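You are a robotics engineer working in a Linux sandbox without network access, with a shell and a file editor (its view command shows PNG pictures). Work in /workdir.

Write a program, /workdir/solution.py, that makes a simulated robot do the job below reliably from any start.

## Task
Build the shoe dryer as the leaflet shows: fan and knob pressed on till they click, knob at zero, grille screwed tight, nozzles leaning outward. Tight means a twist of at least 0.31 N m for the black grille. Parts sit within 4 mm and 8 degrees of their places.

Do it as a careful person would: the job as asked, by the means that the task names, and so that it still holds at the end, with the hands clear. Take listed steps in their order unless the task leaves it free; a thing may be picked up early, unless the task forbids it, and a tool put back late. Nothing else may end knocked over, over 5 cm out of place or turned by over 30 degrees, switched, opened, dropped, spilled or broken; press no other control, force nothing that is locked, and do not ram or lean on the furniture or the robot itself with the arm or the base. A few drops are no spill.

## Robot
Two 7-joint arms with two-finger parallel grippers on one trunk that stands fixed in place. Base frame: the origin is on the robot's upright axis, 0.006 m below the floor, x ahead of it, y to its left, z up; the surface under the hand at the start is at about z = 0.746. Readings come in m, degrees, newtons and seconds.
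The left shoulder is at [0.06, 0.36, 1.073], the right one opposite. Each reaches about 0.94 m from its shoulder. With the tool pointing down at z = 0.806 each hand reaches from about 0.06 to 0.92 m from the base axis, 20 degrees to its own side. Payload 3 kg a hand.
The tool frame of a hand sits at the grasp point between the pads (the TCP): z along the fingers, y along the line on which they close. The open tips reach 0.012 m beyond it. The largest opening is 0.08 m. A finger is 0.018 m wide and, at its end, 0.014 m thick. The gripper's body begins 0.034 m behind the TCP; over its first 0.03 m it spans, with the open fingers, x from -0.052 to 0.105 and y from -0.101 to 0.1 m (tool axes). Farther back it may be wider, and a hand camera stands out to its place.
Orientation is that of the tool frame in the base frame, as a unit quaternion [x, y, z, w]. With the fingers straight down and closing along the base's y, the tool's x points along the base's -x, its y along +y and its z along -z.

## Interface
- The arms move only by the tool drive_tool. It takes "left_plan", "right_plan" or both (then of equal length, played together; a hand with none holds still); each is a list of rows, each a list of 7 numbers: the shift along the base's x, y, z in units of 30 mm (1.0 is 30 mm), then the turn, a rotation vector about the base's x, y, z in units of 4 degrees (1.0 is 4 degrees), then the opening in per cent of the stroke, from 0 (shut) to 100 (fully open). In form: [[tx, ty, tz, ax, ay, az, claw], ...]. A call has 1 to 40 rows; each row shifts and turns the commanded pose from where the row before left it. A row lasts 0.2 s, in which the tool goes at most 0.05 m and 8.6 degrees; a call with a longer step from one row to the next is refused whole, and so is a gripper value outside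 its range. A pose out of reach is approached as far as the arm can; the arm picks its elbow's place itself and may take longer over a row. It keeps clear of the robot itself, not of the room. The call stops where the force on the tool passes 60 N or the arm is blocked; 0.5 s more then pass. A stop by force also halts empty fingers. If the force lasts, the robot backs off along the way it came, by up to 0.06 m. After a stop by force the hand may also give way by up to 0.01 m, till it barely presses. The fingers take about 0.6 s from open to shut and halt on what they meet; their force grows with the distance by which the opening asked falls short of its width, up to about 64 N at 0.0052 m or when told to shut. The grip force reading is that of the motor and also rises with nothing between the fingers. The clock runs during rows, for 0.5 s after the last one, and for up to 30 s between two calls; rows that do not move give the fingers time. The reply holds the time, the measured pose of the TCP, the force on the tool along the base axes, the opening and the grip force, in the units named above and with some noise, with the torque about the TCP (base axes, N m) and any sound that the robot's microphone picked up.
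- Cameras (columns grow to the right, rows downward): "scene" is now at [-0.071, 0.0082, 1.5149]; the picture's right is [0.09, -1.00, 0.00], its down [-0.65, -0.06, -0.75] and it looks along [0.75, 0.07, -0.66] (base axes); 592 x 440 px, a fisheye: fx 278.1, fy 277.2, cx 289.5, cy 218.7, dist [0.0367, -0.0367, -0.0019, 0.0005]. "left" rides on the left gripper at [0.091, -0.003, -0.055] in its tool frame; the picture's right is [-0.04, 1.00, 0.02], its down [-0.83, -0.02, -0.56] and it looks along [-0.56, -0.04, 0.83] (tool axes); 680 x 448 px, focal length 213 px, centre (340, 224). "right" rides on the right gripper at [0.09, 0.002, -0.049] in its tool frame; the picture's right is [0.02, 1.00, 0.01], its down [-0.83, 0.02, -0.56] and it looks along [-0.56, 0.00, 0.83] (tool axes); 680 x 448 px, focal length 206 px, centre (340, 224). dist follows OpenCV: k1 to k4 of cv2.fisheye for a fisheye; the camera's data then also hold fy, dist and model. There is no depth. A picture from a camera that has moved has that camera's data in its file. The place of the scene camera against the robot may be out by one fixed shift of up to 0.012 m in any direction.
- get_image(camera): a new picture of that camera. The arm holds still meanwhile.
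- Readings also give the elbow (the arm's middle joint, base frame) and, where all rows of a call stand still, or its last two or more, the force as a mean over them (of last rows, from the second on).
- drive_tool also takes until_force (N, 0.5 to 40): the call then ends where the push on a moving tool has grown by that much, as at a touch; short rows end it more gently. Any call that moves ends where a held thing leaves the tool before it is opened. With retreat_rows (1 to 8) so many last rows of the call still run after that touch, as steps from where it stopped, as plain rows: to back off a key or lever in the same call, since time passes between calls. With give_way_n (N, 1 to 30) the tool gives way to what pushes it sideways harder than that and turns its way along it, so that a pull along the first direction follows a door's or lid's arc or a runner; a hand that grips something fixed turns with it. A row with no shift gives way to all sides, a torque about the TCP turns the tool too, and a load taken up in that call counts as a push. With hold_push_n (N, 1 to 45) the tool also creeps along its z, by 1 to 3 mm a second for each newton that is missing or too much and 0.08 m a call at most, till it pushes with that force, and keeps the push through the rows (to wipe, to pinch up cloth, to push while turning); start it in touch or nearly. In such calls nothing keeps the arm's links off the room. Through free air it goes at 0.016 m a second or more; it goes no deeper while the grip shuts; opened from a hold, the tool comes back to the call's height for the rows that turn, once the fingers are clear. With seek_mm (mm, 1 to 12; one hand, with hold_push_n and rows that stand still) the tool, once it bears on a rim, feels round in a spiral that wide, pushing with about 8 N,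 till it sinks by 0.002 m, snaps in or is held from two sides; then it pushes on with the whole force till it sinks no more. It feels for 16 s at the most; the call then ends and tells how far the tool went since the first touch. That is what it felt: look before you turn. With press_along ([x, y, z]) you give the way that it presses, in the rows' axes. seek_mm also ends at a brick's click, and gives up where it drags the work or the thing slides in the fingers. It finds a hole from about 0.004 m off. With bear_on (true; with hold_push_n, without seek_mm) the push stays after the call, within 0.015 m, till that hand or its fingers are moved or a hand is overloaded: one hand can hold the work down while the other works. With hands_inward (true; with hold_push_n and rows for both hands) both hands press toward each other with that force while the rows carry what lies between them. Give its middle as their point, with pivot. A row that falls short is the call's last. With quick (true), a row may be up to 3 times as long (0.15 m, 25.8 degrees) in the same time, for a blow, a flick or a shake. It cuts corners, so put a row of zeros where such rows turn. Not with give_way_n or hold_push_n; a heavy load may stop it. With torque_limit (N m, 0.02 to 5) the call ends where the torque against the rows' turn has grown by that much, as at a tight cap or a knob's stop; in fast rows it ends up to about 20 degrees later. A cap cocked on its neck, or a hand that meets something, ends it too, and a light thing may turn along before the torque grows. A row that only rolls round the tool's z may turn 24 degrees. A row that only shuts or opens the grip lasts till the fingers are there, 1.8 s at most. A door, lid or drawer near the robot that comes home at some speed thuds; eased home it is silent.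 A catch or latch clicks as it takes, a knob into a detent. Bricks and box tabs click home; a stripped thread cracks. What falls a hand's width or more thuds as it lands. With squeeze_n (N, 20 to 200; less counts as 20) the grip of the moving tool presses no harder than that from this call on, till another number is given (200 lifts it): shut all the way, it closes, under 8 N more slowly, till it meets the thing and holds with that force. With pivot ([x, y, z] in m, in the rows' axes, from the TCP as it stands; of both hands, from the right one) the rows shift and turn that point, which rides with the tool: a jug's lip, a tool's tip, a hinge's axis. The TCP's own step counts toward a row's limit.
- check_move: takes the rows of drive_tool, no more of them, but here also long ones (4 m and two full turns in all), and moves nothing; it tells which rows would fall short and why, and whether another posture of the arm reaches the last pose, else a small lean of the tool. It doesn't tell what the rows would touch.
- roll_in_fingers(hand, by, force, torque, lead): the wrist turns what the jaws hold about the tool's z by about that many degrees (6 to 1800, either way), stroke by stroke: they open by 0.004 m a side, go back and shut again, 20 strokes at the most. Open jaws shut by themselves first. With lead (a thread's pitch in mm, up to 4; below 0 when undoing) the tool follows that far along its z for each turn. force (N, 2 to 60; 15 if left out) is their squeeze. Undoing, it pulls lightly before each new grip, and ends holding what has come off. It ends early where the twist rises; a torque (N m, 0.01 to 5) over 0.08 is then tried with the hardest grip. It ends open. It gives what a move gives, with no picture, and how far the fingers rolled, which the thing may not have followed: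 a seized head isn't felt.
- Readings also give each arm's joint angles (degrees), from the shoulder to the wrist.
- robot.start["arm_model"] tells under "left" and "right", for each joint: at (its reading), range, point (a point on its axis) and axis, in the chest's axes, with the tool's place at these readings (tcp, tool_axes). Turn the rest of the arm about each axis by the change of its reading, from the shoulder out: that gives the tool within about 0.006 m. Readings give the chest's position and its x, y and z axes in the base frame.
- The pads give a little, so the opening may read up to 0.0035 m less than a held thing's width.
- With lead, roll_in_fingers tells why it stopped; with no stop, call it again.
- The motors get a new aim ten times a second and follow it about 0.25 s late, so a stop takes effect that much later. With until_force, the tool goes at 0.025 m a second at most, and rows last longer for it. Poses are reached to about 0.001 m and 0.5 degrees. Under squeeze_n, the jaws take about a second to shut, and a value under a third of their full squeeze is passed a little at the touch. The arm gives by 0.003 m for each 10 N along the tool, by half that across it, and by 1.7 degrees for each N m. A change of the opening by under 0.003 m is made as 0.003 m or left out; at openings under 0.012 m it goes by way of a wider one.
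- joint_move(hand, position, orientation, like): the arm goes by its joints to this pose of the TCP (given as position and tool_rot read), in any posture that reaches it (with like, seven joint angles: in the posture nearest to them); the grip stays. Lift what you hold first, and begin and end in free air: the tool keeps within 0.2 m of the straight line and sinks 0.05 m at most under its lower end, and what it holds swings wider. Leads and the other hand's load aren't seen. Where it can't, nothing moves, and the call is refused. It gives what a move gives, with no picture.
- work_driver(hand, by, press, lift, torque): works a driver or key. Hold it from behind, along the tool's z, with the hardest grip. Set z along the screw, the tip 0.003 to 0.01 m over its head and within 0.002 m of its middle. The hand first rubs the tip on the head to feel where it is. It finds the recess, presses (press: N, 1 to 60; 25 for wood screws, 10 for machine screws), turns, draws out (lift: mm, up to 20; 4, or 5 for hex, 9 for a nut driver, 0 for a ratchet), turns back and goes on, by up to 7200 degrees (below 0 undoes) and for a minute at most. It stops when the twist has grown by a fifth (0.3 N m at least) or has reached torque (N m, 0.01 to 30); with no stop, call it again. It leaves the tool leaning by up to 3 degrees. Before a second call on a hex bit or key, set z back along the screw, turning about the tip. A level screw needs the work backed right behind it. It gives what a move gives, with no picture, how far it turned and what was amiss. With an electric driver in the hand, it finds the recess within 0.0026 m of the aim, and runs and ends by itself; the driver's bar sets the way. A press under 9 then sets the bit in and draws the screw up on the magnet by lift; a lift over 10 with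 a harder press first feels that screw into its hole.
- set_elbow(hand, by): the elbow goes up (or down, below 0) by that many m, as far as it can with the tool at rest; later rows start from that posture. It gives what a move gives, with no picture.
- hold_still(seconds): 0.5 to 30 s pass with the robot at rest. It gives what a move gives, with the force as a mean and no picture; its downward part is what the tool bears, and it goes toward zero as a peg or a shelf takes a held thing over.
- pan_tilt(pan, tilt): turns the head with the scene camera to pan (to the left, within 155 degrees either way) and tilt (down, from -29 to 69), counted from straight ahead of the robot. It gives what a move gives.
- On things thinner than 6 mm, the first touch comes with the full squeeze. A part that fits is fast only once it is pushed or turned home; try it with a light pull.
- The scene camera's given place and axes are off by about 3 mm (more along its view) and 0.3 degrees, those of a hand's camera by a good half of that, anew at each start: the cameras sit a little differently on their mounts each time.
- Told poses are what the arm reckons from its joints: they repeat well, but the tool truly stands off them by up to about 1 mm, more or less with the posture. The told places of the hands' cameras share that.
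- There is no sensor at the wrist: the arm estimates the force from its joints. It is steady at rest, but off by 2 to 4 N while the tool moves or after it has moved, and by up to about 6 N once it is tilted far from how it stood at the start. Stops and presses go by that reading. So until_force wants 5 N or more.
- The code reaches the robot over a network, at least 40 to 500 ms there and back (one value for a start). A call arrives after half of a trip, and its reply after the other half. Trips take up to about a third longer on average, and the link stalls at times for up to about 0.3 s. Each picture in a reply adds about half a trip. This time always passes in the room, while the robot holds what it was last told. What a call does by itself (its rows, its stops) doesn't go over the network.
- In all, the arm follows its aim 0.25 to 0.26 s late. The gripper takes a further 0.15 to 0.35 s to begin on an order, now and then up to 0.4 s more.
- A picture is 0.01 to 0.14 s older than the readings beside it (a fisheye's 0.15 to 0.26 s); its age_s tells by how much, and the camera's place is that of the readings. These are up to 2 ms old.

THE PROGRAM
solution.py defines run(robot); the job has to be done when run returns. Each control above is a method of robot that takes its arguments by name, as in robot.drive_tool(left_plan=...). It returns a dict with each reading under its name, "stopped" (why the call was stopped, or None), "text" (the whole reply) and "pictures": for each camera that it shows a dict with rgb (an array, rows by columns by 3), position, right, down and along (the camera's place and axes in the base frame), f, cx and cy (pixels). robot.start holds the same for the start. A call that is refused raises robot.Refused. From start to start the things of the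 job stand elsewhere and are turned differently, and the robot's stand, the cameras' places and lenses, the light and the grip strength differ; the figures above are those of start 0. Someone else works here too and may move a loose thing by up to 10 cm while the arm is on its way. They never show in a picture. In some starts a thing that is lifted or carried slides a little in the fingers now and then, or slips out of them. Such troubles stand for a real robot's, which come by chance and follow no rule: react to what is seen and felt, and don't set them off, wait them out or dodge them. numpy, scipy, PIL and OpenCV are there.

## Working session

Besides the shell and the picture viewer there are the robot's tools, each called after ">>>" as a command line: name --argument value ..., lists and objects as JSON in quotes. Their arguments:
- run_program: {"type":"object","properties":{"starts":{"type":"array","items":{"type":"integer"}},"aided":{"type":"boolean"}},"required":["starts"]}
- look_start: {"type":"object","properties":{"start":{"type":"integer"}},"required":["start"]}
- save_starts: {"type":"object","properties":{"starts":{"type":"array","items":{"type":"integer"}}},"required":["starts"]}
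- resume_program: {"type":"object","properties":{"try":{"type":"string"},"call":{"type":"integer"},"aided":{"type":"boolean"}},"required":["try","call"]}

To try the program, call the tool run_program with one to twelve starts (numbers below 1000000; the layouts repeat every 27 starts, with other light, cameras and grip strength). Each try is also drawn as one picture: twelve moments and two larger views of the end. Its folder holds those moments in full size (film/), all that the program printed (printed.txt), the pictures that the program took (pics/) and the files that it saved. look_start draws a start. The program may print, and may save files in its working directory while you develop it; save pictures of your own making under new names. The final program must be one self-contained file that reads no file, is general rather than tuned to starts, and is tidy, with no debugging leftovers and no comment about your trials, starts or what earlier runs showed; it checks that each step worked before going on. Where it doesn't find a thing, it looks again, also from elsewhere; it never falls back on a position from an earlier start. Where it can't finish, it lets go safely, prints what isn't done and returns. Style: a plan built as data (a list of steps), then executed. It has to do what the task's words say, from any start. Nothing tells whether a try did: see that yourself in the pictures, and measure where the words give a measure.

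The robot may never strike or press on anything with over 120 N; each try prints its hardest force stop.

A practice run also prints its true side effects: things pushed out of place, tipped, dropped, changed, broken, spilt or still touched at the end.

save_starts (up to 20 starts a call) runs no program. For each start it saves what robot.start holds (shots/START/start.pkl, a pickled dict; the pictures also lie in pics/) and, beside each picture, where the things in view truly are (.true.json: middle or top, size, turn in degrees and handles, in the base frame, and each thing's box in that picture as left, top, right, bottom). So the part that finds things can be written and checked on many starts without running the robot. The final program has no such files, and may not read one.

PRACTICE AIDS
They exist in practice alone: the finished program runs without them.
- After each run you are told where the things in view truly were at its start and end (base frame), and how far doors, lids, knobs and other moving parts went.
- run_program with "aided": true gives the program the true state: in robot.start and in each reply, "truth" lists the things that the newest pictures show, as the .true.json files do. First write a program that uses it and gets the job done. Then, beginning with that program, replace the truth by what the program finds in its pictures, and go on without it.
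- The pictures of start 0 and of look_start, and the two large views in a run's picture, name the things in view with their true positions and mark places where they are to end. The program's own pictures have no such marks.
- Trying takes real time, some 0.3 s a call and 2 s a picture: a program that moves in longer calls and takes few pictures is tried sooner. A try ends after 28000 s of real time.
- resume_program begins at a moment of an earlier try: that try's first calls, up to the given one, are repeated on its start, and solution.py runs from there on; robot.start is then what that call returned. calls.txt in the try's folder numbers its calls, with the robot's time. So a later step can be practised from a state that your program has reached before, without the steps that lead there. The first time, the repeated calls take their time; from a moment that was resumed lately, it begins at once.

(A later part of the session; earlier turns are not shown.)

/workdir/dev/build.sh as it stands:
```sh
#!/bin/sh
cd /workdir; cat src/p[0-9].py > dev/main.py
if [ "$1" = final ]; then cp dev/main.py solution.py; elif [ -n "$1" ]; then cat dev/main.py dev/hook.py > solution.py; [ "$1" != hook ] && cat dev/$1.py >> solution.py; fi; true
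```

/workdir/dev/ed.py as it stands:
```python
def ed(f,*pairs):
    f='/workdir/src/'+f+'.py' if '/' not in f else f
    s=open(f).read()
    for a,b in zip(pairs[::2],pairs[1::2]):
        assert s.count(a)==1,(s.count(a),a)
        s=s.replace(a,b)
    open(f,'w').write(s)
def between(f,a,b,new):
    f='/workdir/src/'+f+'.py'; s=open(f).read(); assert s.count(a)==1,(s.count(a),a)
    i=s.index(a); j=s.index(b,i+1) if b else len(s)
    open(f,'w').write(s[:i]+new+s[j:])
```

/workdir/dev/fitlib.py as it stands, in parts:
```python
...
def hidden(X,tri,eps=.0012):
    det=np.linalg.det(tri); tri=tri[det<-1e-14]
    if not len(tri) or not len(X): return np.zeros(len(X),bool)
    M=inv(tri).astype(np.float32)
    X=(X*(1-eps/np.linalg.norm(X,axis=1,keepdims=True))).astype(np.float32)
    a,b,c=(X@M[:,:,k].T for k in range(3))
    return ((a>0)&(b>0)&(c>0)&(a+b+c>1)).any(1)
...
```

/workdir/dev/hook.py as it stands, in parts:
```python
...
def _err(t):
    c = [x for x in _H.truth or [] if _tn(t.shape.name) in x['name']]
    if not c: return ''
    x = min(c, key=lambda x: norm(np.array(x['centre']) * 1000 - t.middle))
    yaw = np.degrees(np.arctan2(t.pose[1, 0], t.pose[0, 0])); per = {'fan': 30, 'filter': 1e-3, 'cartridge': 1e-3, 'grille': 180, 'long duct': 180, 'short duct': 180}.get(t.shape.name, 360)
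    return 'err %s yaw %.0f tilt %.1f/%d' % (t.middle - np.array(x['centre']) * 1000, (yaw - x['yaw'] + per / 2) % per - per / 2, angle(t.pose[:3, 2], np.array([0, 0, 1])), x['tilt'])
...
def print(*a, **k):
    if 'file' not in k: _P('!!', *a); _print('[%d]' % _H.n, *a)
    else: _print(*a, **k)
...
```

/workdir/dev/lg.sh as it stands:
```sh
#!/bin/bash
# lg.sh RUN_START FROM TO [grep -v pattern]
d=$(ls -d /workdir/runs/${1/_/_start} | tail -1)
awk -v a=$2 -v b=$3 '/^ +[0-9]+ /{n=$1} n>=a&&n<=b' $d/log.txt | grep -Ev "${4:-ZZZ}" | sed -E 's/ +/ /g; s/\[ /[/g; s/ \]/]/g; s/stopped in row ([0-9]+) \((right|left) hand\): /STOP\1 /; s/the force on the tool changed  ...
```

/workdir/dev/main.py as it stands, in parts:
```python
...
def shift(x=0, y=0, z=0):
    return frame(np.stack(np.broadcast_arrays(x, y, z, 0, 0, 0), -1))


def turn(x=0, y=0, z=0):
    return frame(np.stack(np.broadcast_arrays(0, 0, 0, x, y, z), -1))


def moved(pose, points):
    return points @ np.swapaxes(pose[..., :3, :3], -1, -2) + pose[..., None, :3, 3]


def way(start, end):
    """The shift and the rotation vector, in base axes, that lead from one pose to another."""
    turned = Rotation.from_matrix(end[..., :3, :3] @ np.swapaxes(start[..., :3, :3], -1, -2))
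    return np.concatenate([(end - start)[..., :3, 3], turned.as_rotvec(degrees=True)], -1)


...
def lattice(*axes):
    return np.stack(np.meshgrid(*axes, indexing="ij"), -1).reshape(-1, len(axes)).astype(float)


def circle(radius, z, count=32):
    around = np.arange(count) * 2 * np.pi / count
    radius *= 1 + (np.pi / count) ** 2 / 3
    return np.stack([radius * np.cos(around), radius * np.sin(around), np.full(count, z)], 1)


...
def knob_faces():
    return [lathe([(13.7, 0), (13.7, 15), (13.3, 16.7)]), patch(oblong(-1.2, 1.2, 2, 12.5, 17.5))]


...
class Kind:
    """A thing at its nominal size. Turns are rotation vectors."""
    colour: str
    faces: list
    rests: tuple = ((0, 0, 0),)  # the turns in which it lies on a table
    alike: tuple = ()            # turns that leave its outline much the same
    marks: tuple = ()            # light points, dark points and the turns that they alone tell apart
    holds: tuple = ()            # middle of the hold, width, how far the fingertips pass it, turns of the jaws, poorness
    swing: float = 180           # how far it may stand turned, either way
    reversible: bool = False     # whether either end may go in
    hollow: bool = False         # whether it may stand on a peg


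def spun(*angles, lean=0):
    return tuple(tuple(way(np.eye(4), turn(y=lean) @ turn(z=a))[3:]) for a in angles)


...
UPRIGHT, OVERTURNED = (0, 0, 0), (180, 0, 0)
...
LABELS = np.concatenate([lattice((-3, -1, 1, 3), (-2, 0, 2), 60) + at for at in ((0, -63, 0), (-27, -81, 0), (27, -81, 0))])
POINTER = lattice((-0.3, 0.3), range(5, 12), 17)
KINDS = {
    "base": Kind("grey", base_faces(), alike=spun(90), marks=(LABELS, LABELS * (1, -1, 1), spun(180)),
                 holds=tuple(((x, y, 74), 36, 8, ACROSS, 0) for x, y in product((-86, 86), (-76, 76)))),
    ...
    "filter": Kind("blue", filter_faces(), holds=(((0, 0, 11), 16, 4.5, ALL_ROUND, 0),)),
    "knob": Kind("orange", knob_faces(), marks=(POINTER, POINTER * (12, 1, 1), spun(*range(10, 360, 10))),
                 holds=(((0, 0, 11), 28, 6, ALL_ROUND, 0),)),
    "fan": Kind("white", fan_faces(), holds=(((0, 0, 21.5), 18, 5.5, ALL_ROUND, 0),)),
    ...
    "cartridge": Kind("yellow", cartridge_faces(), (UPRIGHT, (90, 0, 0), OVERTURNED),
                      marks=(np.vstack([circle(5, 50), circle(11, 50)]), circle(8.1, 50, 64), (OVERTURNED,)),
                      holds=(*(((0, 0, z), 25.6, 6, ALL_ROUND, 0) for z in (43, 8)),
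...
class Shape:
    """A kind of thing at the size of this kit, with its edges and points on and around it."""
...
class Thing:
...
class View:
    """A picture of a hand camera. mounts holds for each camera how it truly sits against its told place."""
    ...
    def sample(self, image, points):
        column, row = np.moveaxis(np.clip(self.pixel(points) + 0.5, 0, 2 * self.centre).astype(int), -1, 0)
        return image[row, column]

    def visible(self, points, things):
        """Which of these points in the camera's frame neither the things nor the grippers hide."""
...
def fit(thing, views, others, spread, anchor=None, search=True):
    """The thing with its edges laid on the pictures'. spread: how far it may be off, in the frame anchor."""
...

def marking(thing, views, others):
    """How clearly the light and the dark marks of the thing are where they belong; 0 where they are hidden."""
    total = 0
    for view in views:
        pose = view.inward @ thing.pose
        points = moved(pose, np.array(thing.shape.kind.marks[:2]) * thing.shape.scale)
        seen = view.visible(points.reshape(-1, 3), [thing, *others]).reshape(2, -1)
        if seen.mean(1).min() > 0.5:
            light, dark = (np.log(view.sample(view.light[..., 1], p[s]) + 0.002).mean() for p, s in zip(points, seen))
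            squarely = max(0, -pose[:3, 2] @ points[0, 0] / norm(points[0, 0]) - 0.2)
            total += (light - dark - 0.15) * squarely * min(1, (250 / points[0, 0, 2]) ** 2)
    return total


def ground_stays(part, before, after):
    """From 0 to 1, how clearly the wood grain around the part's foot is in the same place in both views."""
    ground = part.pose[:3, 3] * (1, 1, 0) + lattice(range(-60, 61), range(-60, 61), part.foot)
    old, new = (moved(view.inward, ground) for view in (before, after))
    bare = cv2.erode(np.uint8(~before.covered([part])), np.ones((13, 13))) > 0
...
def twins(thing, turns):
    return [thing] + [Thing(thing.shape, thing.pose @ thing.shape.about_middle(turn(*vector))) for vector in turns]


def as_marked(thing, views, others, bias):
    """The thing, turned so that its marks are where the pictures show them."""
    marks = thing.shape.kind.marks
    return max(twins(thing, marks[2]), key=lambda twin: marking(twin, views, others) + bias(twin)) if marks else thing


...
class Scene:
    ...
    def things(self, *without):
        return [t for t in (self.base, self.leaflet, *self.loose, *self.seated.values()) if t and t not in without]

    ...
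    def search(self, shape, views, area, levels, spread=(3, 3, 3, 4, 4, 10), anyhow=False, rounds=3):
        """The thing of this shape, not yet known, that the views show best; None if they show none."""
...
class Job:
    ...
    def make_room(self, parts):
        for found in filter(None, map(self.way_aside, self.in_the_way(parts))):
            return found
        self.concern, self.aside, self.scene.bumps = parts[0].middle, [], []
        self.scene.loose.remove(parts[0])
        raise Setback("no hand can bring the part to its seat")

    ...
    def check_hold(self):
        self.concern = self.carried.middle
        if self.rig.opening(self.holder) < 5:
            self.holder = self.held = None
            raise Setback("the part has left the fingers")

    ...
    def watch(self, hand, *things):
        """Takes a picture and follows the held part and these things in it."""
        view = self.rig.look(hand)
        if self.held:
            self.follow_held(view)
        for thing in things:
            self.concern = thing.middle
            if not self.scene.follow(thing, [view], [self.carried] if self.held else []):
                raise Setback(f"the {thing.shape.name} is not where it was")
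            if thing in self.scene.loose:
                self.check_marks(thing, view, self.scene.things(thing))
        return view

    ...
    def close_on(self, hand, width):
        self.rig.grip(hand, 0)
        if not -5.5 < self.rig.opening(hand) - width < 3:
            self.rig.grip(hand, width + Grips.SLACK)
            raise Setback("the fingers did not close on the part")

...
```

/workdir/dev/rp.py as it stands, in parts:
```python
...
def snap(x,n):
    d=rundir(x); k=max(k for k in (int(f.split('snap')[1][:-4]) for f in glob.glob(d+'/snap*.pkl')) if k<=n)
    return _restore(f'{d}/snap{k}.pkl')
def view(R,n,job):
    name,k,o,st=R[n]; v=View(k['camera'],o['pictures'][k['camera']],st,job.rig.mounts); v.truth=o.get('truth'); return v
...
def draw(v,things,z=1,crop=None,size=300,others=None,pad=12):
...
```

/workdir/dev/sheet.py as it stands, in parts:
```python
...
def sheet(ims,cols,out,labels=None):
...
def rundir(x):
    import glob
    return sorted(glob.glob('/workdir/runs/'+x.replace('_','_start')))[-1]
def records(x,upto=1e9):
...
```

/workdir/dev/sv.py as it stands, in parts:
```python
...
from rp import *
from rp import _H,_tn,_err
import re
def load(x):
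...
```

View /workdir/view/a.png

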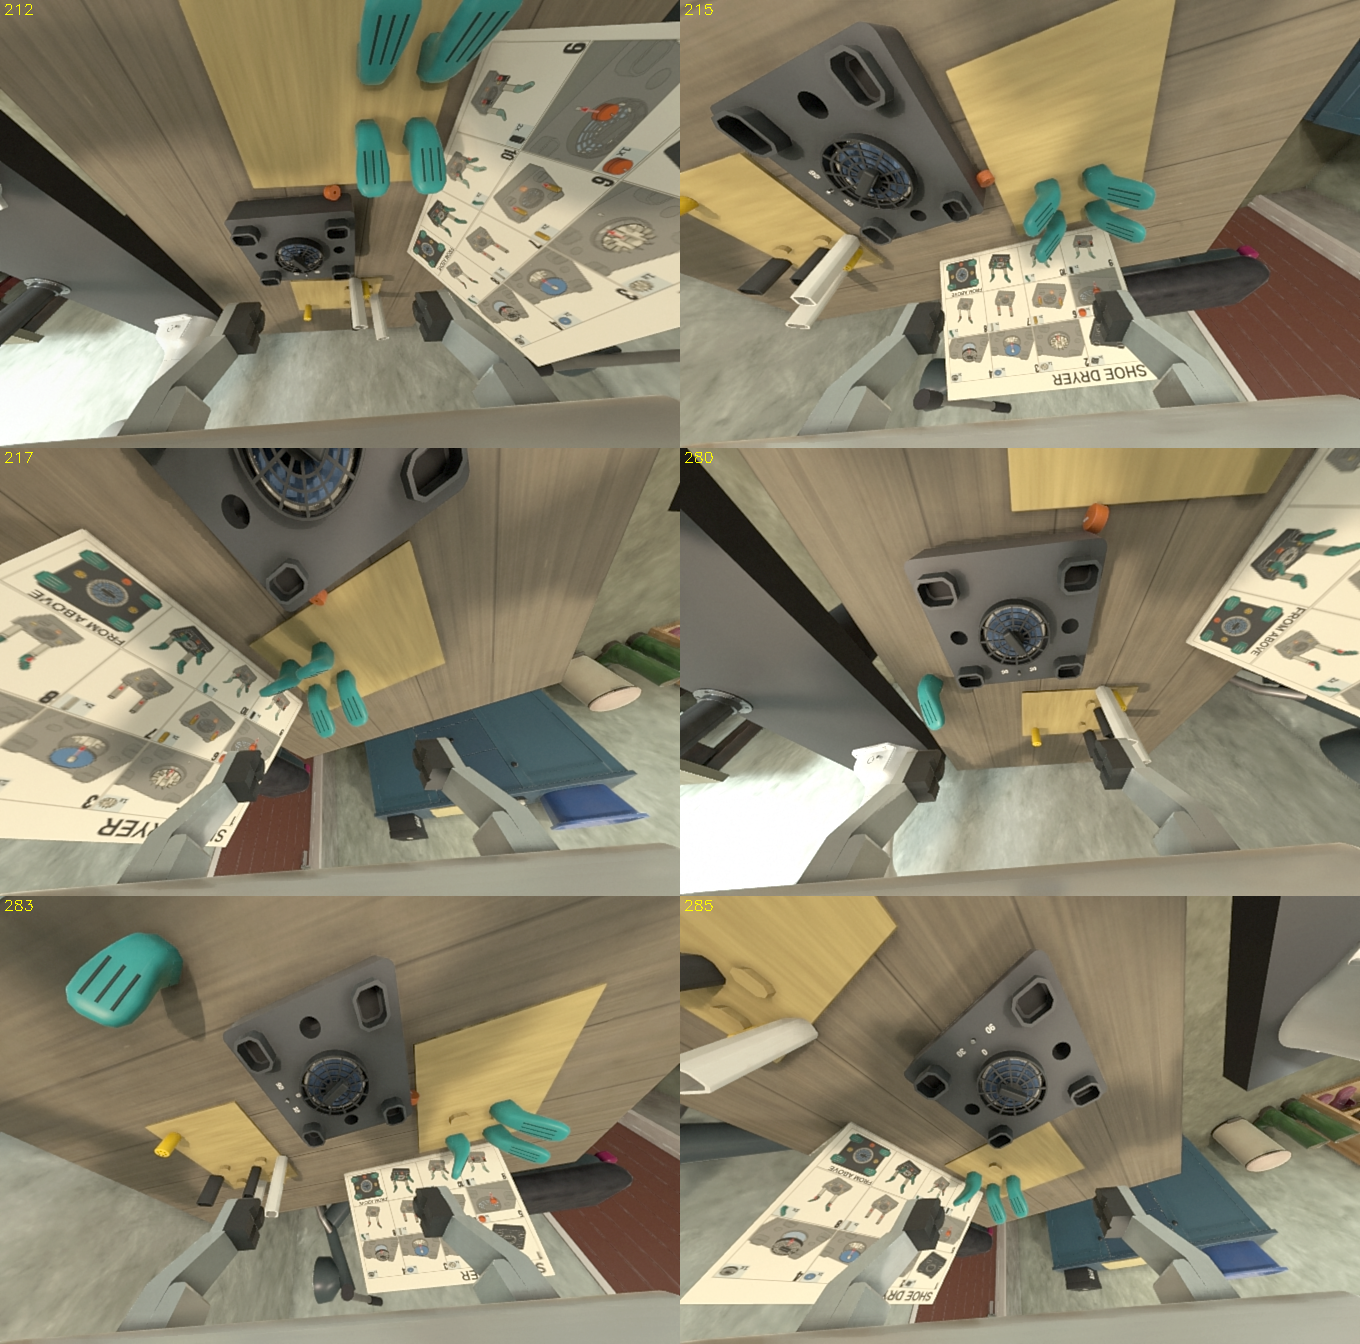

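```bash
cd /workdir/runs; for d in 021_* 022_* 023_* 031_* 036_* 037_*; do echo "$d $(grep -c '' $d/calls.txt) $(grep '^!!' $d/log.txt | cut -c4-70 | sed 's/the part has left the fingers/DROP/; s/the fingers did not close on the part/NOCLOSE/; s/is not where it was/MOVED/; s/is turned another way than it.*/TURNED/; s/no hand can bring the part to its seat/NOHAND/;s/first //;s/second //' | uniq -c | sed 's/^ *//;s/^1 //' | head -7| tr '\n' '|')"; done | cut -c1-260
```

```text
021_start0 590 fan: the fan MOVED|long duct: the part does not go in|long duct: the long duct MOVED|long duct: NOHAND|long duct: the right arm stopped: stopped in row 8 (right ha|long duct: the right arm stopped: stopped in row 1 (right ha|long duct: the right
021_start1 368 knob: the nozzle MOVED|6 knob: NOHAND|Not done: knob, cartridge, cartridge, first long duct,|time 565.2 cpu 59|
021_start10 895 fan: the fan MOVED|7 high nozzle: the fingers met something on the way down|Not done: high nozzle, high nozzle, first short duct, |time 1037.0 cpu 58|
021_start13 964 high nozzle: the fingers met something on the way down|high nozzle: the long duct MOVED|long duct: the fingers met something on the way down|high nozzle: NOCLOSE|short duct: the short duct MOVED|short duct: DROP|7 short duct: NOHAND|
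021_start19 1045 short duct: the short duct MOVED|low nozzle: the short duct MOVED|short duct: the part does not go in|short duct: the right arm stopped: stopped in row 3 (right ha|The shoe dryer is built.|time 1367.7 cpu 101|
021_start2 1583 long duct: the fingers met something on the way down|high nozzle: the nozzle MOVED|6 high nozzle: the fingers met something on the way down|Not done: high nozzle, high nozzle, first short duct, |time 1774.8 cpu 116|
021_start22 852 cartridge: the cartridge MOVED|short duct: the part does not go in|short duct: the short duct MOVED|7 short duct: NOHAND|Not done: short duct, low nozzle, second low nozzle|time 1296.5 cpu 115|
021_start24 183 7 fan: the fan MOVED|Not done: fan, filter, grille, knob, cartridge, cartri|time 262.6 cpu 37|
021_start4 823 6 cartridge: the cartridge TURNED|long duct: the fingers met something on the way down|high nozzle: the nozzle MOVED|high nozzle: the fingers met something on the way down|2 high nozzle: the nozzle MOVED|4 high nozzle: NOHAND|Not done: high nozz
021_start5 991 grille: NOHAND|2 high nozzle: the fingers met something on the way down|The shoe dryer is built.|time 1284.1 cpu 92|
021_start6 1219 long duct: the fingers met something on the way down|high nozzle: the fingers met something on the way down|high nozzle: the right arm stopped: stopped in row 7 (right h|high nozzle: the fingers met something on the way down|short duct: the par
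021_start9 2688 short duct: the part does not go in|short duct: the left arm stopped: stopped in row 1 (left han|short duct: the fingers met something on the way down|short duct: NOHAND|short duct: the right arm stopped: stopped in row 14 (right |short duct: t
022_start26 35 
023_start10 749 7 low nozzle: the part does not come off its peg|Not done: low nozzle, low nozzle|time 1035.2 cpu 84|
023_start14 848 short duct: DROP|low nozzle: the part does not go in|short duct: the short duct MOVED|The shoe dryer is built.|time 1148.5 cpu 91|
023_start2 663 long duct: the fingers met something on the way down|low nozzle: the fingers met something on the way down|6 low nozzle: NOHAND|Not done: low nozzle, low nozzle|time 996.1 cpu 90|
023_start23 71 fan: the right arm stopped: out of reach|6 fan: the left arm stopped: out of reach|Not done: fan, filter, grille, knob, cartridge, cartri|time 94.3 cpu 3|
023_start25 76 fan: the right arm stopped: out of reach|6 fan: the left arm stopped: out of reach|Not done: fan, filter, grille, knob, cartridge, cartri|time 111.2 cpu 4|
023_start4 629 long duct: the fingers met something on the way down|high nozzle: NOCLOSE|high nozzle: the nozzle MOVED|5 high nozzle: NOHAND|Not done: high nozzle, short duct, second short duct, |time 904.1 cpu 95|
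031_start1 1048 knob: the part does not sit in the fingers as it should|withdrawing: DROP|knob: DROP|low nozzle: DROP|knob: the left arm stopped: stopped in row 1 (left hand): the force|knob: the left arm stopped: stopped in row 7 (left hand): the force|knob: 
031_start10 885 low nozzle: the base MOVED|withdrawing: the left arm stopped: stopped in row 2 (left hand): th|low nozzle: the nozzle MOVED|2 low nozzle: NOHAND|high nozzle: the base MOVED|high nozzle: the nozzle MOVED|6 low nozzle: NOHAND|
031_start2 817 2 cartridge: the cartridge TURNED|low nozzle: the base MOVED|The shoe dryer is built.|time 1234.4 cpu 92|
031_start23 731 low nozzle: the fingers met something on the way down|The shoe dryer is built.|time 1054.4 cpu 112|
031_start25 756 high nozzle: the part meets no seat|high nozzle: the nozzle MOVED|2 high nozzle: the base MOVED|high nozzle: the nozzle MOVED|high nozzle: the base MOVED|high nozzle: the nozzle MOVED|Not done: high nozzle, high nozzle, first short duct, |
031_start4 1116 fan: the fan MOVED|high nozzle: the right arm stopped: stopped in row 5 (right h|withdrawing: DROP|high nozzle: DROP|high nozzle: the nozzle MOVED|2 short duct: the fingers met something on the way down|short duct: NOHAND|
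036_start11 771 high nozzle: the nozzle MOVED|low nozzle: the part is not yet off its peg|The shoe dryer is built.|time 1359.9 cpu 105|
036_start13 710 The shoe dryer is built.|time 988.5 cpu 92|
036_start15 1576 high nozzle: the nozzle MOVED|low nozzle: the nozzle MOVED|low nozzle: the left arm stopped: out of reach|low nozzle: the part is not to be seen|low nozzle: the nozzle MOVED|6 low nozzle: the part is not to be seen|Not done: low nozzle|
036_start16 779 fan: the base MOVED|3 fan: the fan MOVED|The shoe dryer is built.|time 1102.4 cpu 104|
036_start17 717 knob: the knob MOVED|The shoe dryer is built.|time 1297.7 cpu 100|
036_start18 612 The shoe dryer is built.|time 1032.9 cpu 81|
036_start20 673 high nozzle: DROP|The shoe dryer is built.|time 1195.3 cpu 110|
036_start21 592 10 long duct: NOHAND|Not done: long duct, high nozzle, second high nozzle, |time 882.0 cpu 152|
036_start22 672 fan: the fan MOVED|The shoe dryer is built.|time 980.9 cpu 97|
036_start3 631 The shoe dryer is built.|time 823.6 cpu 75|
036_start6 758 cartridge: the cartridge MOVED|The shoe dryer is built.|time 1056.2 cpu 125|
036_start7 727 cartridge: the cartridge MOVED|The shoe dryer is built.|time 1044.3 cpu 112|
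037_start15 577 The shoe dryer is built.|time 937.6 cpu 74|
037_start21 640 fan: the fan MOVED|The shoe dryer is built.|time 889.7 cpu 104|
037_start27 488 knob: DROP|4 knob: NOCLOSE|knob: the knob TURNED|knob: NOCLOSE|knob: the knob TURNED|2 knob: NOCLOSE|Not done: knob, cartridge, cartridge, first long duct,|
037_start28 746 knob: NOHAND|low nozzle: the part is not yet off its peg|The shoe dryer is built.|time 1280.1 cpu 141|
037_start29 720 low nozzle: the nozzle MOVED|The shoe dryer is built.|time 1027.3 cpu 134|
037_start31 854 long duct: NOCLOSE|low nozzle: NOCLOSE|10 low nozzle: NOHAND|Not done: low nozzle|time 1284.4 cpu 187|
037_start36 710 knob: the knob TURNED|low nozzle: DROP|low nozzle: the left arm stopped: stopped in row 4 (left han|withdrawing: DROP|low nozzle: DROP|The shoe dryer is built.|time 1046.0 cpu 144|
037_start37 669 2 cartridge: the cartridge TURNED|low nozzle: the part is not yet off its peg|The shoe dryer is built.|time 1197.0 cpu 88|
037_start41 628 The shoe dryer is built.|time 886.0 cpu 93|
037_start50 399 10 knob: NOHAND|Not done: knob, cartridge, cartridge, first long duct,|time 742.8 cpu 211|
037_start51 521 cartridge: the cartridge MOVED|10 long duct: NOHAND|Not done: long duct, high nozzle, second high nozzle, |time 935.6 cpu 156|
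037_start52 841 2 cartridge: the cartridge TURNED|low nozzle: DROP|The shoe dryer is built.|time 1496.5 cpu 110|
```

```bash
cd /workdir/dev; for r in 037_start37 037_start52 031_start2 037_start36; do echo $r; grep -B4 -A3 "^!!.*turned another" ../runs/$r/log.txt | cut -c1-150 | grep -v "^ *[0-9]* t[0-9]"; done
```

```text
037_start37
  245 img right approach/watch/look
      follow cartridge 0.5 [-0.5 -0.4 -0.1 -0.   0.   0.9] err [-1.4 -0.4  1.2] yaw -0 tilt 0.0/0 
!! first cartridge: the cartridge is turned another way than it seemed
== STEP first cartridge 1 call 245 t 400.9 cpu 57
--
  297 img right approach/watch/look
      follow cartridge 0.78 [ 1.1  0.7 -0.1  0.   0.  -0.1] err [-0.3  0.3  1.1] yaw 0 tilt 179.9/0 
!! second cartridge: the cartridge is turned another way than it seemed
== STEP second cartridge 1 call 297 t 475.7 cpu 67
037_start52
  395 img right lifts_alone/watch/look
      held cartridge 0.72 0.78 [-0.   0.1 -0.   0.1  0.  -0. ] err [-2.1  0.4 -0.8] yaw -0 tilt 0.3/0
  398 img right lifts_alone/watch/look
!! second cartridge: the cartridge is turned another way than it seemed
== STEP second cartridge 1 call 398 t 587.7 cpu 73
--
  415 img right approach/watch/look
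      follow cartridge 0.73 [ 0.5 -1.5 -0.2 -0.1 -0.  -0.1] err [-0.7  0.8 -1.2] yaw -0 tilt 179.6/0 
!! second cartridge: the cartridge is turned another way than it seemed
== STEP second cartridge 2 call 415 t 616.7 cpu 75
031_start2
      short -0.1
  378 img right approach/watch/look
      follow cartridge 0.67 [-0.4  0.2  0.1 -0.  -0.1  0.2] err [-0.9  0.6  0.8] yaw 0 tilt 0.1/0 
!! second cartridge: the cartridge is turned another way than it seemed
== STEP second cartridge 1 call 378 t 559.2 cpu 52
--
      held cartridge 0.56 0.67 [ 0.3 -0.4  0.2  0.   0.   0. ] err [ 0.6 -0.7  0.5] yaw -0 tilt 0.3/179
      follow base 0.56 [ 1.  -0.4 -0.  -0.   0.   0.2] err [ 0.5 -0.3  1.1] yaw 0 tilt 0.0/0 
  430 img left insert/watch/look
!! second cartridge: the cartridge is turned another way than it seemed
== STEP second cartridge 2 call 430 t 644.5 cpu 61
037_start36
  218 img left insert/watch/look
!! knob: the knob is turned another way than it seemed
== STEP knob 1 call 218 t 335.9 cpu 84
```

```bash
cd /workdir/dev; cat sheet.py | head -50; sed -n 1,200p hook.py | grep -n "def \|_wrap" | head -50; W=150 ./lg.sh 037_36 195 235 | grep -v "travel/drive\|reach/drive"
```

```text
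import sys,pickle,numpy as np,cv2
def sheet(ims,cols,out,labels=None):
    h=max(i.shape[0] for i in ims); w=max(i.shape[1] for i in ims)
    rows=(len(ims)+cols-1)//cols
    W=np.zeros((rows*h,cols*w,3),np.uint8)
    for k,m in enumerate(ims):
        if m.ndim==2: m=np.dstack([m]*3)
        y,x=k//cols*h,k%cols*w
        W[y:y+m.shape[0],x:x+m.shape[1]]=m
        if labels: cv2.putText(W,str(labels[k]),(x+3,y+14),0,.5,(255,255,0),1)
    cv2.imwrite('/workdir/view/'+out+'.png',W[...,::-1])
def up(m,s): return cv2.resize(m,None,fx=s,fy=s,interpolation=cv2.INTER_CUBIC)
def gam(m,g=.6): return (255*(m/255.)**g).astype(np.uint8)
def L(f): return pickle.load(open(f,'rb'))
def rundir(x):
    import glob
    return sorted(glob.glob('/workdir/runs/'+x.replace('_','_start')))[-1]
def records(x,upto=1e9):
    f=open(rundir(x)+'/rec.pkl','rb'); out={}; state={}
    while 1:
        try: n,name,k,o=pickle.load(f)
        except Exception: break
        if n>upto: break
        if isinstance(o,dict): state={**state,**o}
        out[n]=(name,k,o,state)
    return out
8:def _P(*a):
11:def _tn(n): return {'long duct': 'long white', 'short duct': 'short black', 'nozzle': 'teal nozzle'}.get(n, n)
12:def _err(t):
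19:    def __init__(s, robot):
21:    def __getattr__(s, name):
22:        def f(**k):
38:def _wrap(cls, name, before=None, after=None):
41:    def _f(self, *a, **k):
48:def likeness(thing, *a, **k):
51:def _snap(self, step, setbacks):
55:def _plain(o, memo=None):
58:        def persistent_id(s, x):
62:def _restore(path):
65:        def persistent_load(s, p): return globals()[p[1]] if p[0] == 'cls' else KINDS[p[1]]
68:_wrap(Job, 'prepare', _snap)
69:def _route(self, r, c, step, *a, **k):
71:_wrap(Job, 'route', None, _route)
72:_wrap(Job, 'follow_held', lambda s, *a, **k: s.held.pose.copy(), lambda s, r, c, *a, **k: _P('      held', s.held.shape.name, _H.prev and round(float(_H.prev), 2), _H.last and round(float(_H.last), 2), way(c, s.held.pose), _err(s.carried)))
73:_wrap(Scene, 'follow', lambda s, t, *a, **k: t.pose.copy(), lambda s, r, c, t, *a, **k: _P('      follow', t.shape.name, _H.last and round(float(_H.last), 2), way(c, t.pose), _err(t), '' if r else 'LOST'))
74:_wrap(Scene, 'search', None, lambda s, r, c, shape, *a, **k: _P('      search', shape.name, r and (r.middle, _err(r))))
75:_wrap(Scene, 'survey', None, lambda s, r, c: _P('  SURVEY scale %.4f table %.1f' % (s.base.shape.scale, s.table), *[way(np.eye(4), m) for m in s.rig.mounts.values()], s.missing()))
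76:_wrap(Job, 'gauge', None, lambda s, r, c, step, hand, part: _P('      gauge %.1f' % (part.foot - s.scene.seat(step)[2, 3])))
77:_wrap(Rig, 'lower', None, lambda s, r, c, *a, **k: _P('      short %.1f' % r))
79:def print(*a, **k):
83:def run(robot):
86:        def again(self, r):
95:def ground_stays(*a):
97:_wrap(Job, 'lifts_alone', None, lambda s, r, c, hand, *a: _P('      LOAD %.1f stays %.2f' % (s.rig.idle[hand][2] - _H.w[2], _H.gs), s.held.shape.name, 'free' if r else 'STUCK', 'foot %.1f' % (s.picked.foot - s.scene.table), [(x['name'][:3], round(1000 * (x['foot_top_z'][1] - x['foot_top_z'][0]))) for x in _H.truth or [] if 'board' in x['name']]))
98:_wrap(Rig, 'weigh', None, lambda s, r, *a: setattr(_H, 'w', r))
 195 t306 L take_hold/close_on/grip 1 [0. 0. 0.] -> [631.5 213.8 839.8] F [-1.5 -0.1 0.2] Tz -0.06 w11.2 E19
 196 t307 L screw/push 3 [0. 0. 0.] hold_push_n=19.9 -> [631.5 213.7 839.8] F [-9.7 3.1 21.] Tz -0.08 w11.2 E20
 197 t313 L screw/twist 40 [0. 0. 0.] hold_push_n=20 torque_limit=0.55 -> [631.6 213.8 839.5] F [0.4 -0.3 -0.8] Tz 0.08 w11.2 E33 STOP19 the torque gr
 198 t314 L screw/twist 9 [0. 0. 0.] hold_push_n=20 torque_limit=0.55 -> [631.6 213.7 839.5] F [-0.8 -0.6 0.1] Tz 0.2 w11.2 E33 STOP3 the torque grew 
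 199 t315 L screw/lift_off/grip 1 [0. 0. 0.] -> [631.6 213.8 839.5] F [-0.1 -0.1 -1.] Tz 0.05 w21.2 E33
 200 t316 L lift_off/back_out/drive 3 [-0. 0.1 32.9] -> [631.7 213.4 871.5] F [-0.9 1.3 -1.4] Tz -0.08 w21.2 E30
== STEP knob 0 call 200 t 316.5 cpu 82
 ROUTE knob [613.2 514.3 765.3] pick left g341 lean0 insert left g341 lean0
 204 img left approach/watch/look
 follow knob 0.77 [0.1 -0.1 -0.1 0. 0. 0.5] err [0.3 0.2 0.3] yaw -1 tilt 0.0/0 
 206 t324 L approach/lower/drive 4 [0. -0. -18.4] until_force=6 -> [613.2 513.9 772.9] F [-1.2 1.1 -0.7] Tz 0.09 w35.3 E12
 short -0.5
 207 img left approach/watch/look
 follow knob 0.59 [-0. -0.1 -0. -0.1 -0.1 0.5] err [0.2 0.1 0.2] yaw -0 tilt 0.0/0 
 210 t328 L take_hold/close_on/grip 1 [0. 0. 0.] -> [613.2 514.1 773.2] F [-0.8 1.2 -0.9] Tz 0.01 w25.2 E13
 211 img left lifts_alone/watch/look
 held knob 0.5 0.53 [-0.1 -0.3 -0.1 -0. -0. 0.] err [0.1 -0.2 0.3] yaw -0 tilt 0.1/0
 214 img left lifts_alone/watch/look
 held knob 0.48 0.49 [0. 0.1 0. -0. -0. 0.1] err [0.3 0. 0.1] yaw -0 tilt 0.1/0
 LOAD 0.2 stays 0.14 knob free foot 8.0 [('noz', 20)]
 218 img left insert/watch/look
!! knob: the knob is turned another way than it seemed
== STEP knob 1 call 218 t 335.9 cpu 84
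 222 t345 L let_go/lower/drive 9 [0. -0.1 -40.9] until_force=6 -> [332.5 206.1 765.1] F [0.1 -0.6 -1.4] Tz -0.04 w24.1 E57 STOP9 force
 short 9.9
 223 t347 L release/lift_off/grip 1 [0. 0. 0.] -> [332.4 205.7 765.] F [0.1 -0.5 -1.6] Tz -0.05 w33.8 E57
 224 t348 L lift_off/back_out/drive 3 [0. -0.3 35.4] -> [332.9 205.8 800.] F [0.5 0.6 -1.4] Tz -0.11 w33.8 E20
 227 t356 L fly/travel/raise_elbow set_e 1 [0 0 0] hand=left by=0.18478706480707024 -> [408.3 305.2 936.2] F [-0.1 0.8 -1.1] Tz -0.1 w33.8 E62
 229 t359 L fly/travel/raise_elbow set_e 1 [0 0 0] hand=left by=0.021890125851334687 -> [412. 428.3 996.1] F [-0.1 0.7 -1.2] Tz -0.04 w33.8 E52
 231 t361 L fly/travel/raise_elbow set_e 1 [0 0 0] hand=left by=0.024637271568312143 -> [340.2 523.1 1089.7] F [-0.5 1. -1.8] Tz -0.11 w33.8 E98
 232 t367 L withdraw/park/straighten joint 1 [0 0 0] hand=left position=[0.34, 0.5233109519050428, 1.09] orientation=[0.0, 1.0, 0.0, 6.123233995736766
 ROUTE knob [332.7 206.2 757.2] pick right g161 lean0 insert right g161 lean0
```

```bash
cd /workdir/dev; cat > mk0.py <<'E'
"""collects close views of upright cartridges and knobs"""
from rp import *
from rp import _tn
def go(x):
    R=records(x); j=snap(x,150); out=[]
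    L=open(rundir(x)+'/log.txt').read().split('\n')
    for i,l in enumerate(L):
        if ' img ' not in l or 'watch' not in l: continue
        n=int(l.split()[0]); v=view(R,n,j)
        for t in v.truth or []:
            for kind in ('knob','cartridge'):
                c=np.array(t['centre'])*1000
                if kind in t['name'] and kind in ' '.join(L[i+1:i+2]) and norm(c-v.tool[:3,3])<70 and abs(t.get('tilt',0))<2:
                    sh=Shape(kind,j.scene.base.shape.scale)
                    th=fit(Thing(sh,shift(*c)@turn(z=t['yaw'])@shift(*-sh.middle)),[v],[],(1,1,.6,.3,.3,.5))
                    name,k,o,st=R[n]
                    out.append((x,n,kind,sh.scale,th.pose,k['camera'],o['pictures'][k['camera']],{a:b for a,b in st.items() if a not in('pictures','truth')},dict(j.rig.mounts)))
    return out
if __name__=='__main__':
    from multiprocessing import Pool
    o=sum(Pool(2).map(go,sys.argv[1:]),[]); pickle.dump(o,open('marks.pkl','wb')); print(len(o))
E
python3 mk0.py 037_{50,51,31,27,28,29,36,37,52,41,15,21} 036_{3,7,11,16,17,18,20,13,22,6} 031_{2,23,25}
cat > mk1.py <<'E'
from rp import *
D=L('marks.pkl'); S={}; ims=[]; labs=[]; st={'knob':[],'cartridge':[]}
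for x,n,kind,scale,pose,cam,pic,r,m in D:
    v=View(cam,pic,r,m); t=Thing(S.setdefault((kind,scale),None) or S.__setitem__((kind,scale),Shape(kind,scale)) or S[kind,scale],pose)
    mk=as_marked(t,[v],[],lambda tw:0.04*(norm(way(t.pose,tw.pose)[3:])<15))
    a,b=marking(t,[v],[]),marking(mk,[v],[]); st[kind].append(a)
    if norm(way(t.pose,mk.pose)[3:])>15 or len(st[kind]) in (5,50):
        print(x,n,kind,round(a,3),round(b,3)); ims.append(draw(v,[],crop=t,size=220)); labs.append(f'{x} {n} {a:.2f}')
for k in st: print(k,len(st[k]),np.percentile(st[k],(0,2,10,25,50,90)))
sheet(ims[:18],6,'a',labs)
E
python3 mk1.py
```

```text
multiprocessing.pool.RemoteTraceback: 
"""
Traceback (most recent call last):
  File "/workdir/dev/mk0.py", line 14, in go
    sh=Shape(kind,j.scene.base.shape.scale)
                  ^^^^^^^^^^^^^^^^^^
AttributeError: 'NoneType' object has no attribute 'shape'
"""

The above exception was the direct cause of the following exception:

Traceback (most recent call last):
  File "/workdir/dev/mk0.py", line 21, in <module>
    o=sum(Pool(2).map(go,sys.argv[1:]),[]); pickle.dump(o,open('marks.pkl','wb')); print(len(o))
          ~~~~~~~~~~~^^^^^^^^^^^^^^^^^
AttributeError: 'NoneType' object has no attribute 'shape'
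Traceback (most recent call last):
  File "/workdir/dev/mk1.py", line 2, in <module>
    D=L('marks.pkl'); S={}; ims=[]; labs=[]; st={'knob':[],'cartridge':[]}
  File "/workdir/dev/sheet.py", line 14, in L
    def L(f): return pickle.load(open(f,'rb'))
                                 ~~~~^^^^^^^^
FileNotFoundError: [Errno 2] No such file or directory: 'marks.pkl'
```

View /workdir/view/a.png

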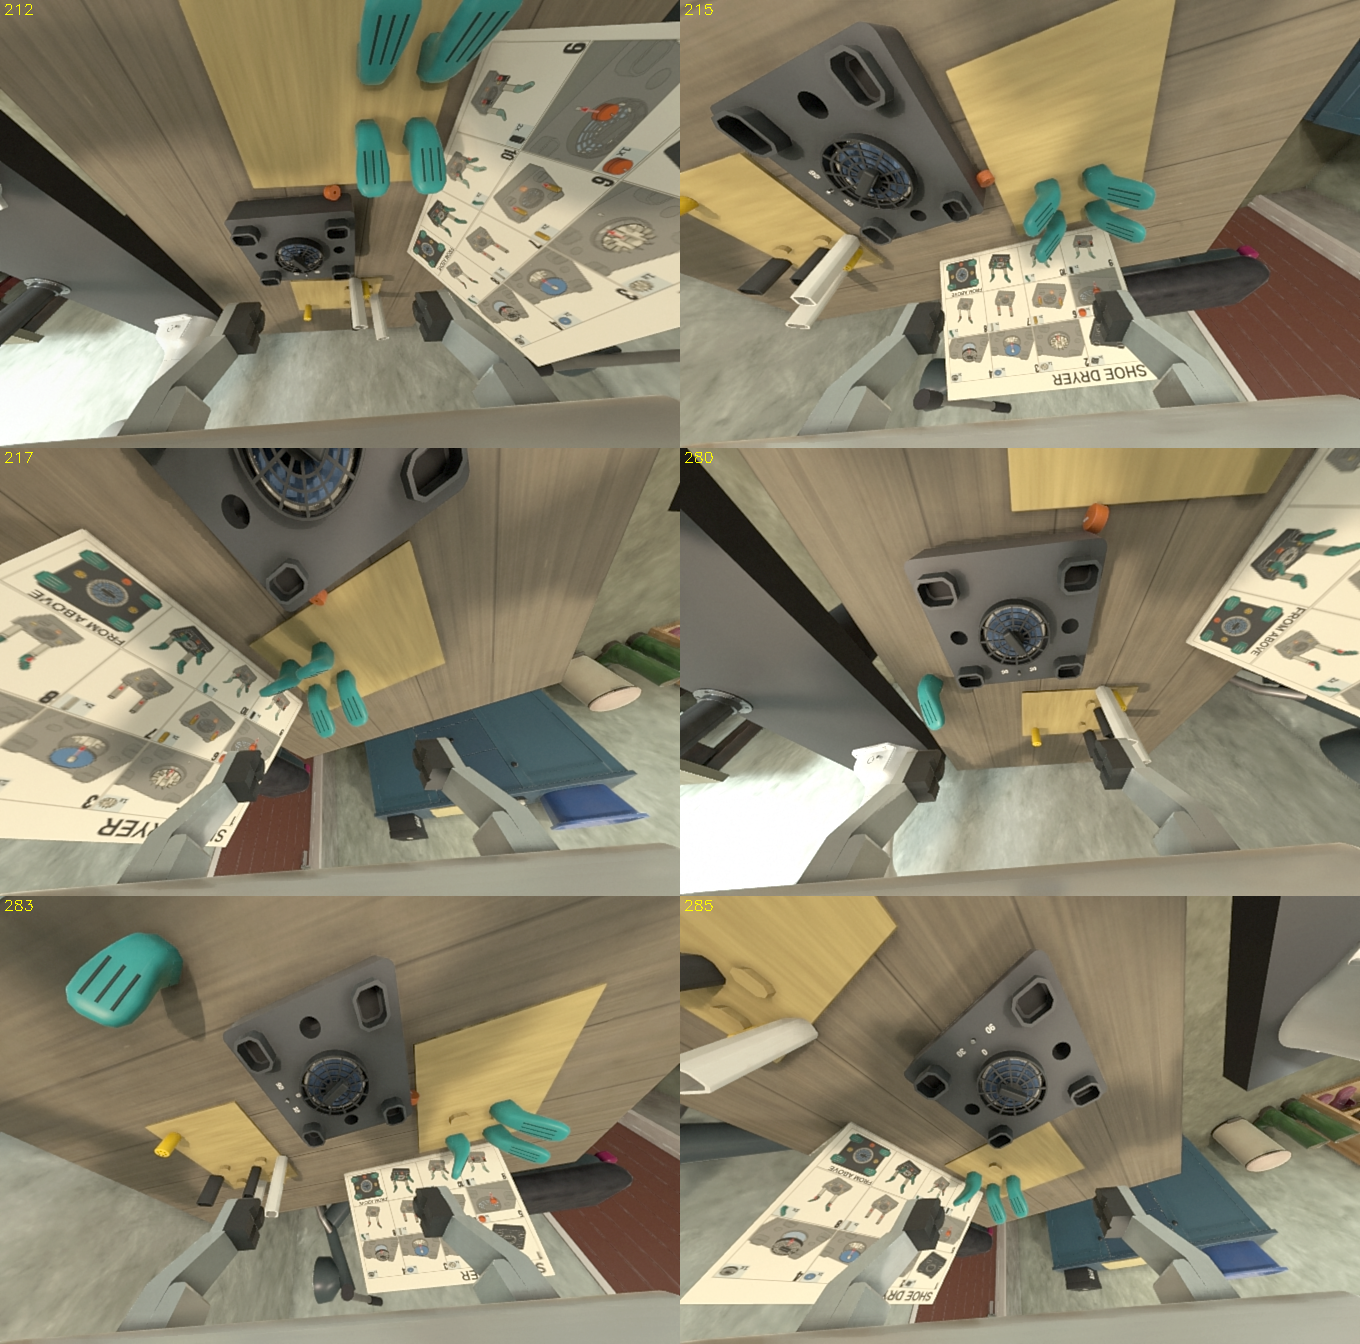

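```bash
cd /workdir/dev; sed -i 's/snap(x,150)/snap(x,380)/' mk0.py; python3 mk0.py 037_{50,51,31,27,28,29,36,37,52,41,15,21} 036_{3,7,11,16,17,18,20,13,22,6} 031_{2,23,25} && python3 mk1.py
```

```text
511
037_51 184 knob 0.678 0.678
037_51 262 cartridge 0.057 0.057
037_31 416 cartridge -0.062 0
037_31 418 cartridge -0.159 0
037_29 347 cartridge -0.052 0
037_29 357 cartridge 0.031 0.031
037_52 234 knob 1.23 1.23
037_52 392 cartridge -0.115 0
037_52 395 cartridge -0.121 0
037_52 398 cartridge -0.129 0
036_16 470 cartridge -0.055 0
036_16 515 cartridge -0.072 0
031_2 394 cartridge -0.085 0
031_2 396 cartridge -0.09 0
031_2 398 cartridge -0.077 0
knob 178 [0.   0.   0.   0.3  0.44 0.9 ]
cartridge 333 [-0.16 -0.07 -0.    0.03  0.08  0.19]
```

View /workdir/view/a.png

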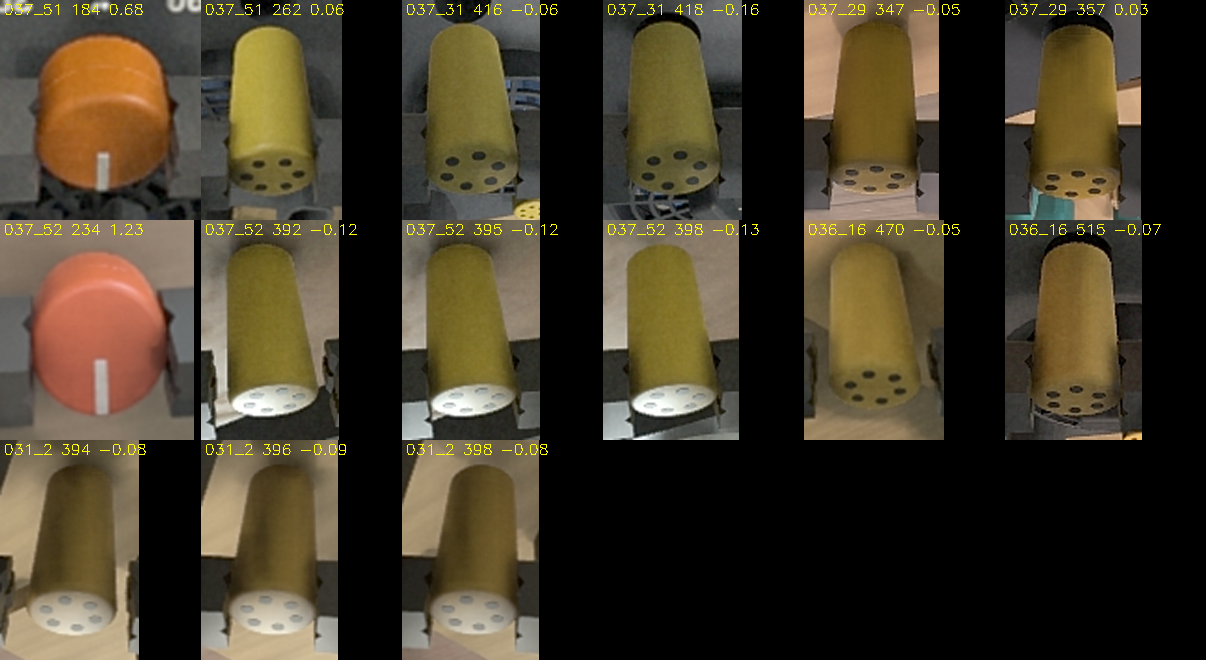

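```bash
cd /workdir/dev; python3 - <<'E'
from ed import *
ed('p1','''    marks: tuple = ()            # light points, dark points and the turns that they alone tell apart
''','''    marks: tuple = ()            # patterns of light points and dark points, any of which may be in view
    told_apart: tuple = ()       # the turns that only the marks tell apart
''',
'''POINTER = lattice((-0.3, 0.3), range(5, 12), 17)
''','''POINTER = lattice((-0.3, 0.3), range(5, 12), 17)
VENTS = np.concatenate([circle(7.4, 50, 6) + offset for offset in circle(0.7, 0, 4)])
''',
'''alike=spun(90), marks=(LABELS, LABELS * (1, -1, 1), spun(180)),''','''alike=spun(90), marks=((LABELS, LABELS * (1, -1, 1)),), told_apart=spun(180),''',
'''    "knob": Kind("orange", knob_faces(), marks=(POINTER, POINTER * (12, 1, 1), spun(*range(10, 360, 10))),
''','''    "knob": Kind("orange", knob_faces(), (UPRIGHT, (90, 0, 0), OVERTURNED),
                 marks=((POINTER, POINTER * (12, 1, 1)), (circle(7.5, 0, 14), circle(1.2, 0, 14))),
                 told_apart=spun(*range(10, 360, 10)) + spun(*range(0, 360, 15), lean=180),
''',
'''marks=(np.vstack([circle(5, 50), circle(11, 50)]), circle(8.1, 50, 64), (OVERTURNED,)),''',
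'''marks=tuple(moved(turn(z=(a + 30, a)), VENTS) for a in range(0, 60, 10)), told_apart=(OVERTURNED,),''')
between('p2','def marking(','def ground_stays','''def marking(thing, views, others):
    """How clearly the light and the dark marks of the thing are where they belong; 0 where they are hidden."""
    total, marks = 0, np.array(thing.shape.kind.marks) * thing.shape.scale
    for view in views:
        pose = view.inward @ thing.pose
        points = moved(pose, marks)
        seen = view.visible(points.reshape(-1, 3), [thing, *others]).reshape(marks.shape[:3])
        shown = seen.mean(2).min(1) > 0.5
        if shown.any():
            shade = np.log(view.sample(view.light[..., 1], points[shown]) + 0.002)
            light, dark = np.average(shade, 2, seen[shown]).T
            spot = points[seen].mean(0)
            squarely = max(0, abs(pose[:3, 2] @ spot) / norm(spot) - 0.2)
            total += ((light - dark).max() - 0.12) * squarely * min(1, (250 / spot[2]) ** 2)
    return total


''')
ed('p2','''    marks = thing.shape.kind.marks
    return max(twins(thing, marks[2]), key=lambda twin: marking(twin, views, others) + bias(twin)) if marks else thing''',
'''    turns = thing.shape.kind.told_apart
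    return max(twins(thing, turns), key=lambda twin: marking(twin, views, others) + bias(twin)) if turns else thing''')
E
./build.sh; time python3 mk1.py; cat > mk2.py <<'E'
"""lying cartridges: marking of true and flipped pose in all views"""
from sv import *
from rp import _H
for x in sys.argv[1:]:
    sc,vs=load(x); X,Y,_=sc.base.middle
    for k in ('cartridge','cartridge','knob'):
        t0=time.time(); t=sc.search(sc.shapes[k],vs,((X-350,X+400),(Y-650,Y+650)),[sc.table,sc.table+8])
        if not t: print(x,k,None); continue
        sc.loose.append(t); f=twins(t,[OVERTURNED])[1]
        print(x,k,'%.1fs'%(time.time()-t0),_err(t),*['%.2f'%marking(q,vs,sc.things(t)) for q in (t,f)])
E
sed -i 's/^from rp import _H$/from rp import _H,_err/' mk2.py; python3 mk2.py 037_{31,37,52,50} 036_7 031_2
```

```text
037_51 184 knob 0.667 0.667
037_51 262 cartridge 0.305 0.305
037_29 357 cartridge 0.142 0.142
037_52 234 knob 1.227 1.227
knob 178 [0.   0.   0.   0.3  0.46 0.94]
cartridge 333 [-0.03 -0.    0.09  0.26  0.34  0.9 ]
037_31 cartridge 1.1s err [-0.07 -0.33 -1.12] yaw 0 tilt 0.0/0 0.53 0.00
037_31 cartridge 0.9s err [ 0.11 -0.4  -2.27] yaw 0 tilt 90.0/90 0.00 -0.14
037_31 knob 1.1s err [-1.03  0.85 -0.46] yaw -2 tilt 0.0/0 1.57 -0.33
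037_37 cartridge 1.0s err [-0.84  0.    1.3 ] yaw 0 tilt 0.0/0 0.88 0.00
037_37 cartridge 0.7s err [-0.06  0.2  -0.25] yaw -0 tilt 0.0/0 0.51 0.00
037_37 knob 1.2s err [-0.01  1.03  0.28] yaw -4 tilt 0.0/0 3.24 -0.54
037_52 cartridge 1.0s err [-0.66 -0.21  0.4 ] yaw 0 tilt 0.0/0 1.67 0.00
037_52 cartridge 0.8s err [-0.87 -0.54 -0.5 ] yaw -0 tilt 0.0/0 0.49 0.00
037_52 knob 1.2s err [-0.25  0.6  -1.2 ] yaw -4 tilt 0.0/0 1.95 -0.75
037_50 cartridge 1.0s err [ 0.06  0.42 -1.01] yaw -0 tilt 0.0/0 1.50 0.00
037_50 cartridge 2.2s err [ 0.8   1.16 -1.66] yaw 0 tilt 90.0/90 0.00 -0.05
037_50 knob 1.7s err [-0.94  0.44 -0.46] yaw 9 tilt 0.0/0 1.64 -0.64
036_7 cartridge 1.0s err [-0.62  0.04  0.87] yaw 0 tilt 0.0/0 1.48 0.00
036_7 cartridge 0.8s err [-1.53 -0.2  -0.54] yaw -0 tilt 90.0/90 0.00 -0.06
036_7 knob 1.7s err [-0.66  0.07 -0.41] yaw 1 tilt 0.0/0 3.05 -0.55
031_2 cartridge 1.0s err [0.15 0.68 1.22] yaw 0 tilt 0.0/0 0.88 0.00
031_2 cartridge 0.8s err [-0.31 -0.04  0.9 ] yaw -0 tilt 0.0/0 0.67 0.00
031_2 knob 1.7s err [ 0.01  0.7  -0.29] yaw 1 tilt 0.0/0 1.66 -0.32
real	0m8.044s
user	0m7.762s
sys	0m0.218s
```

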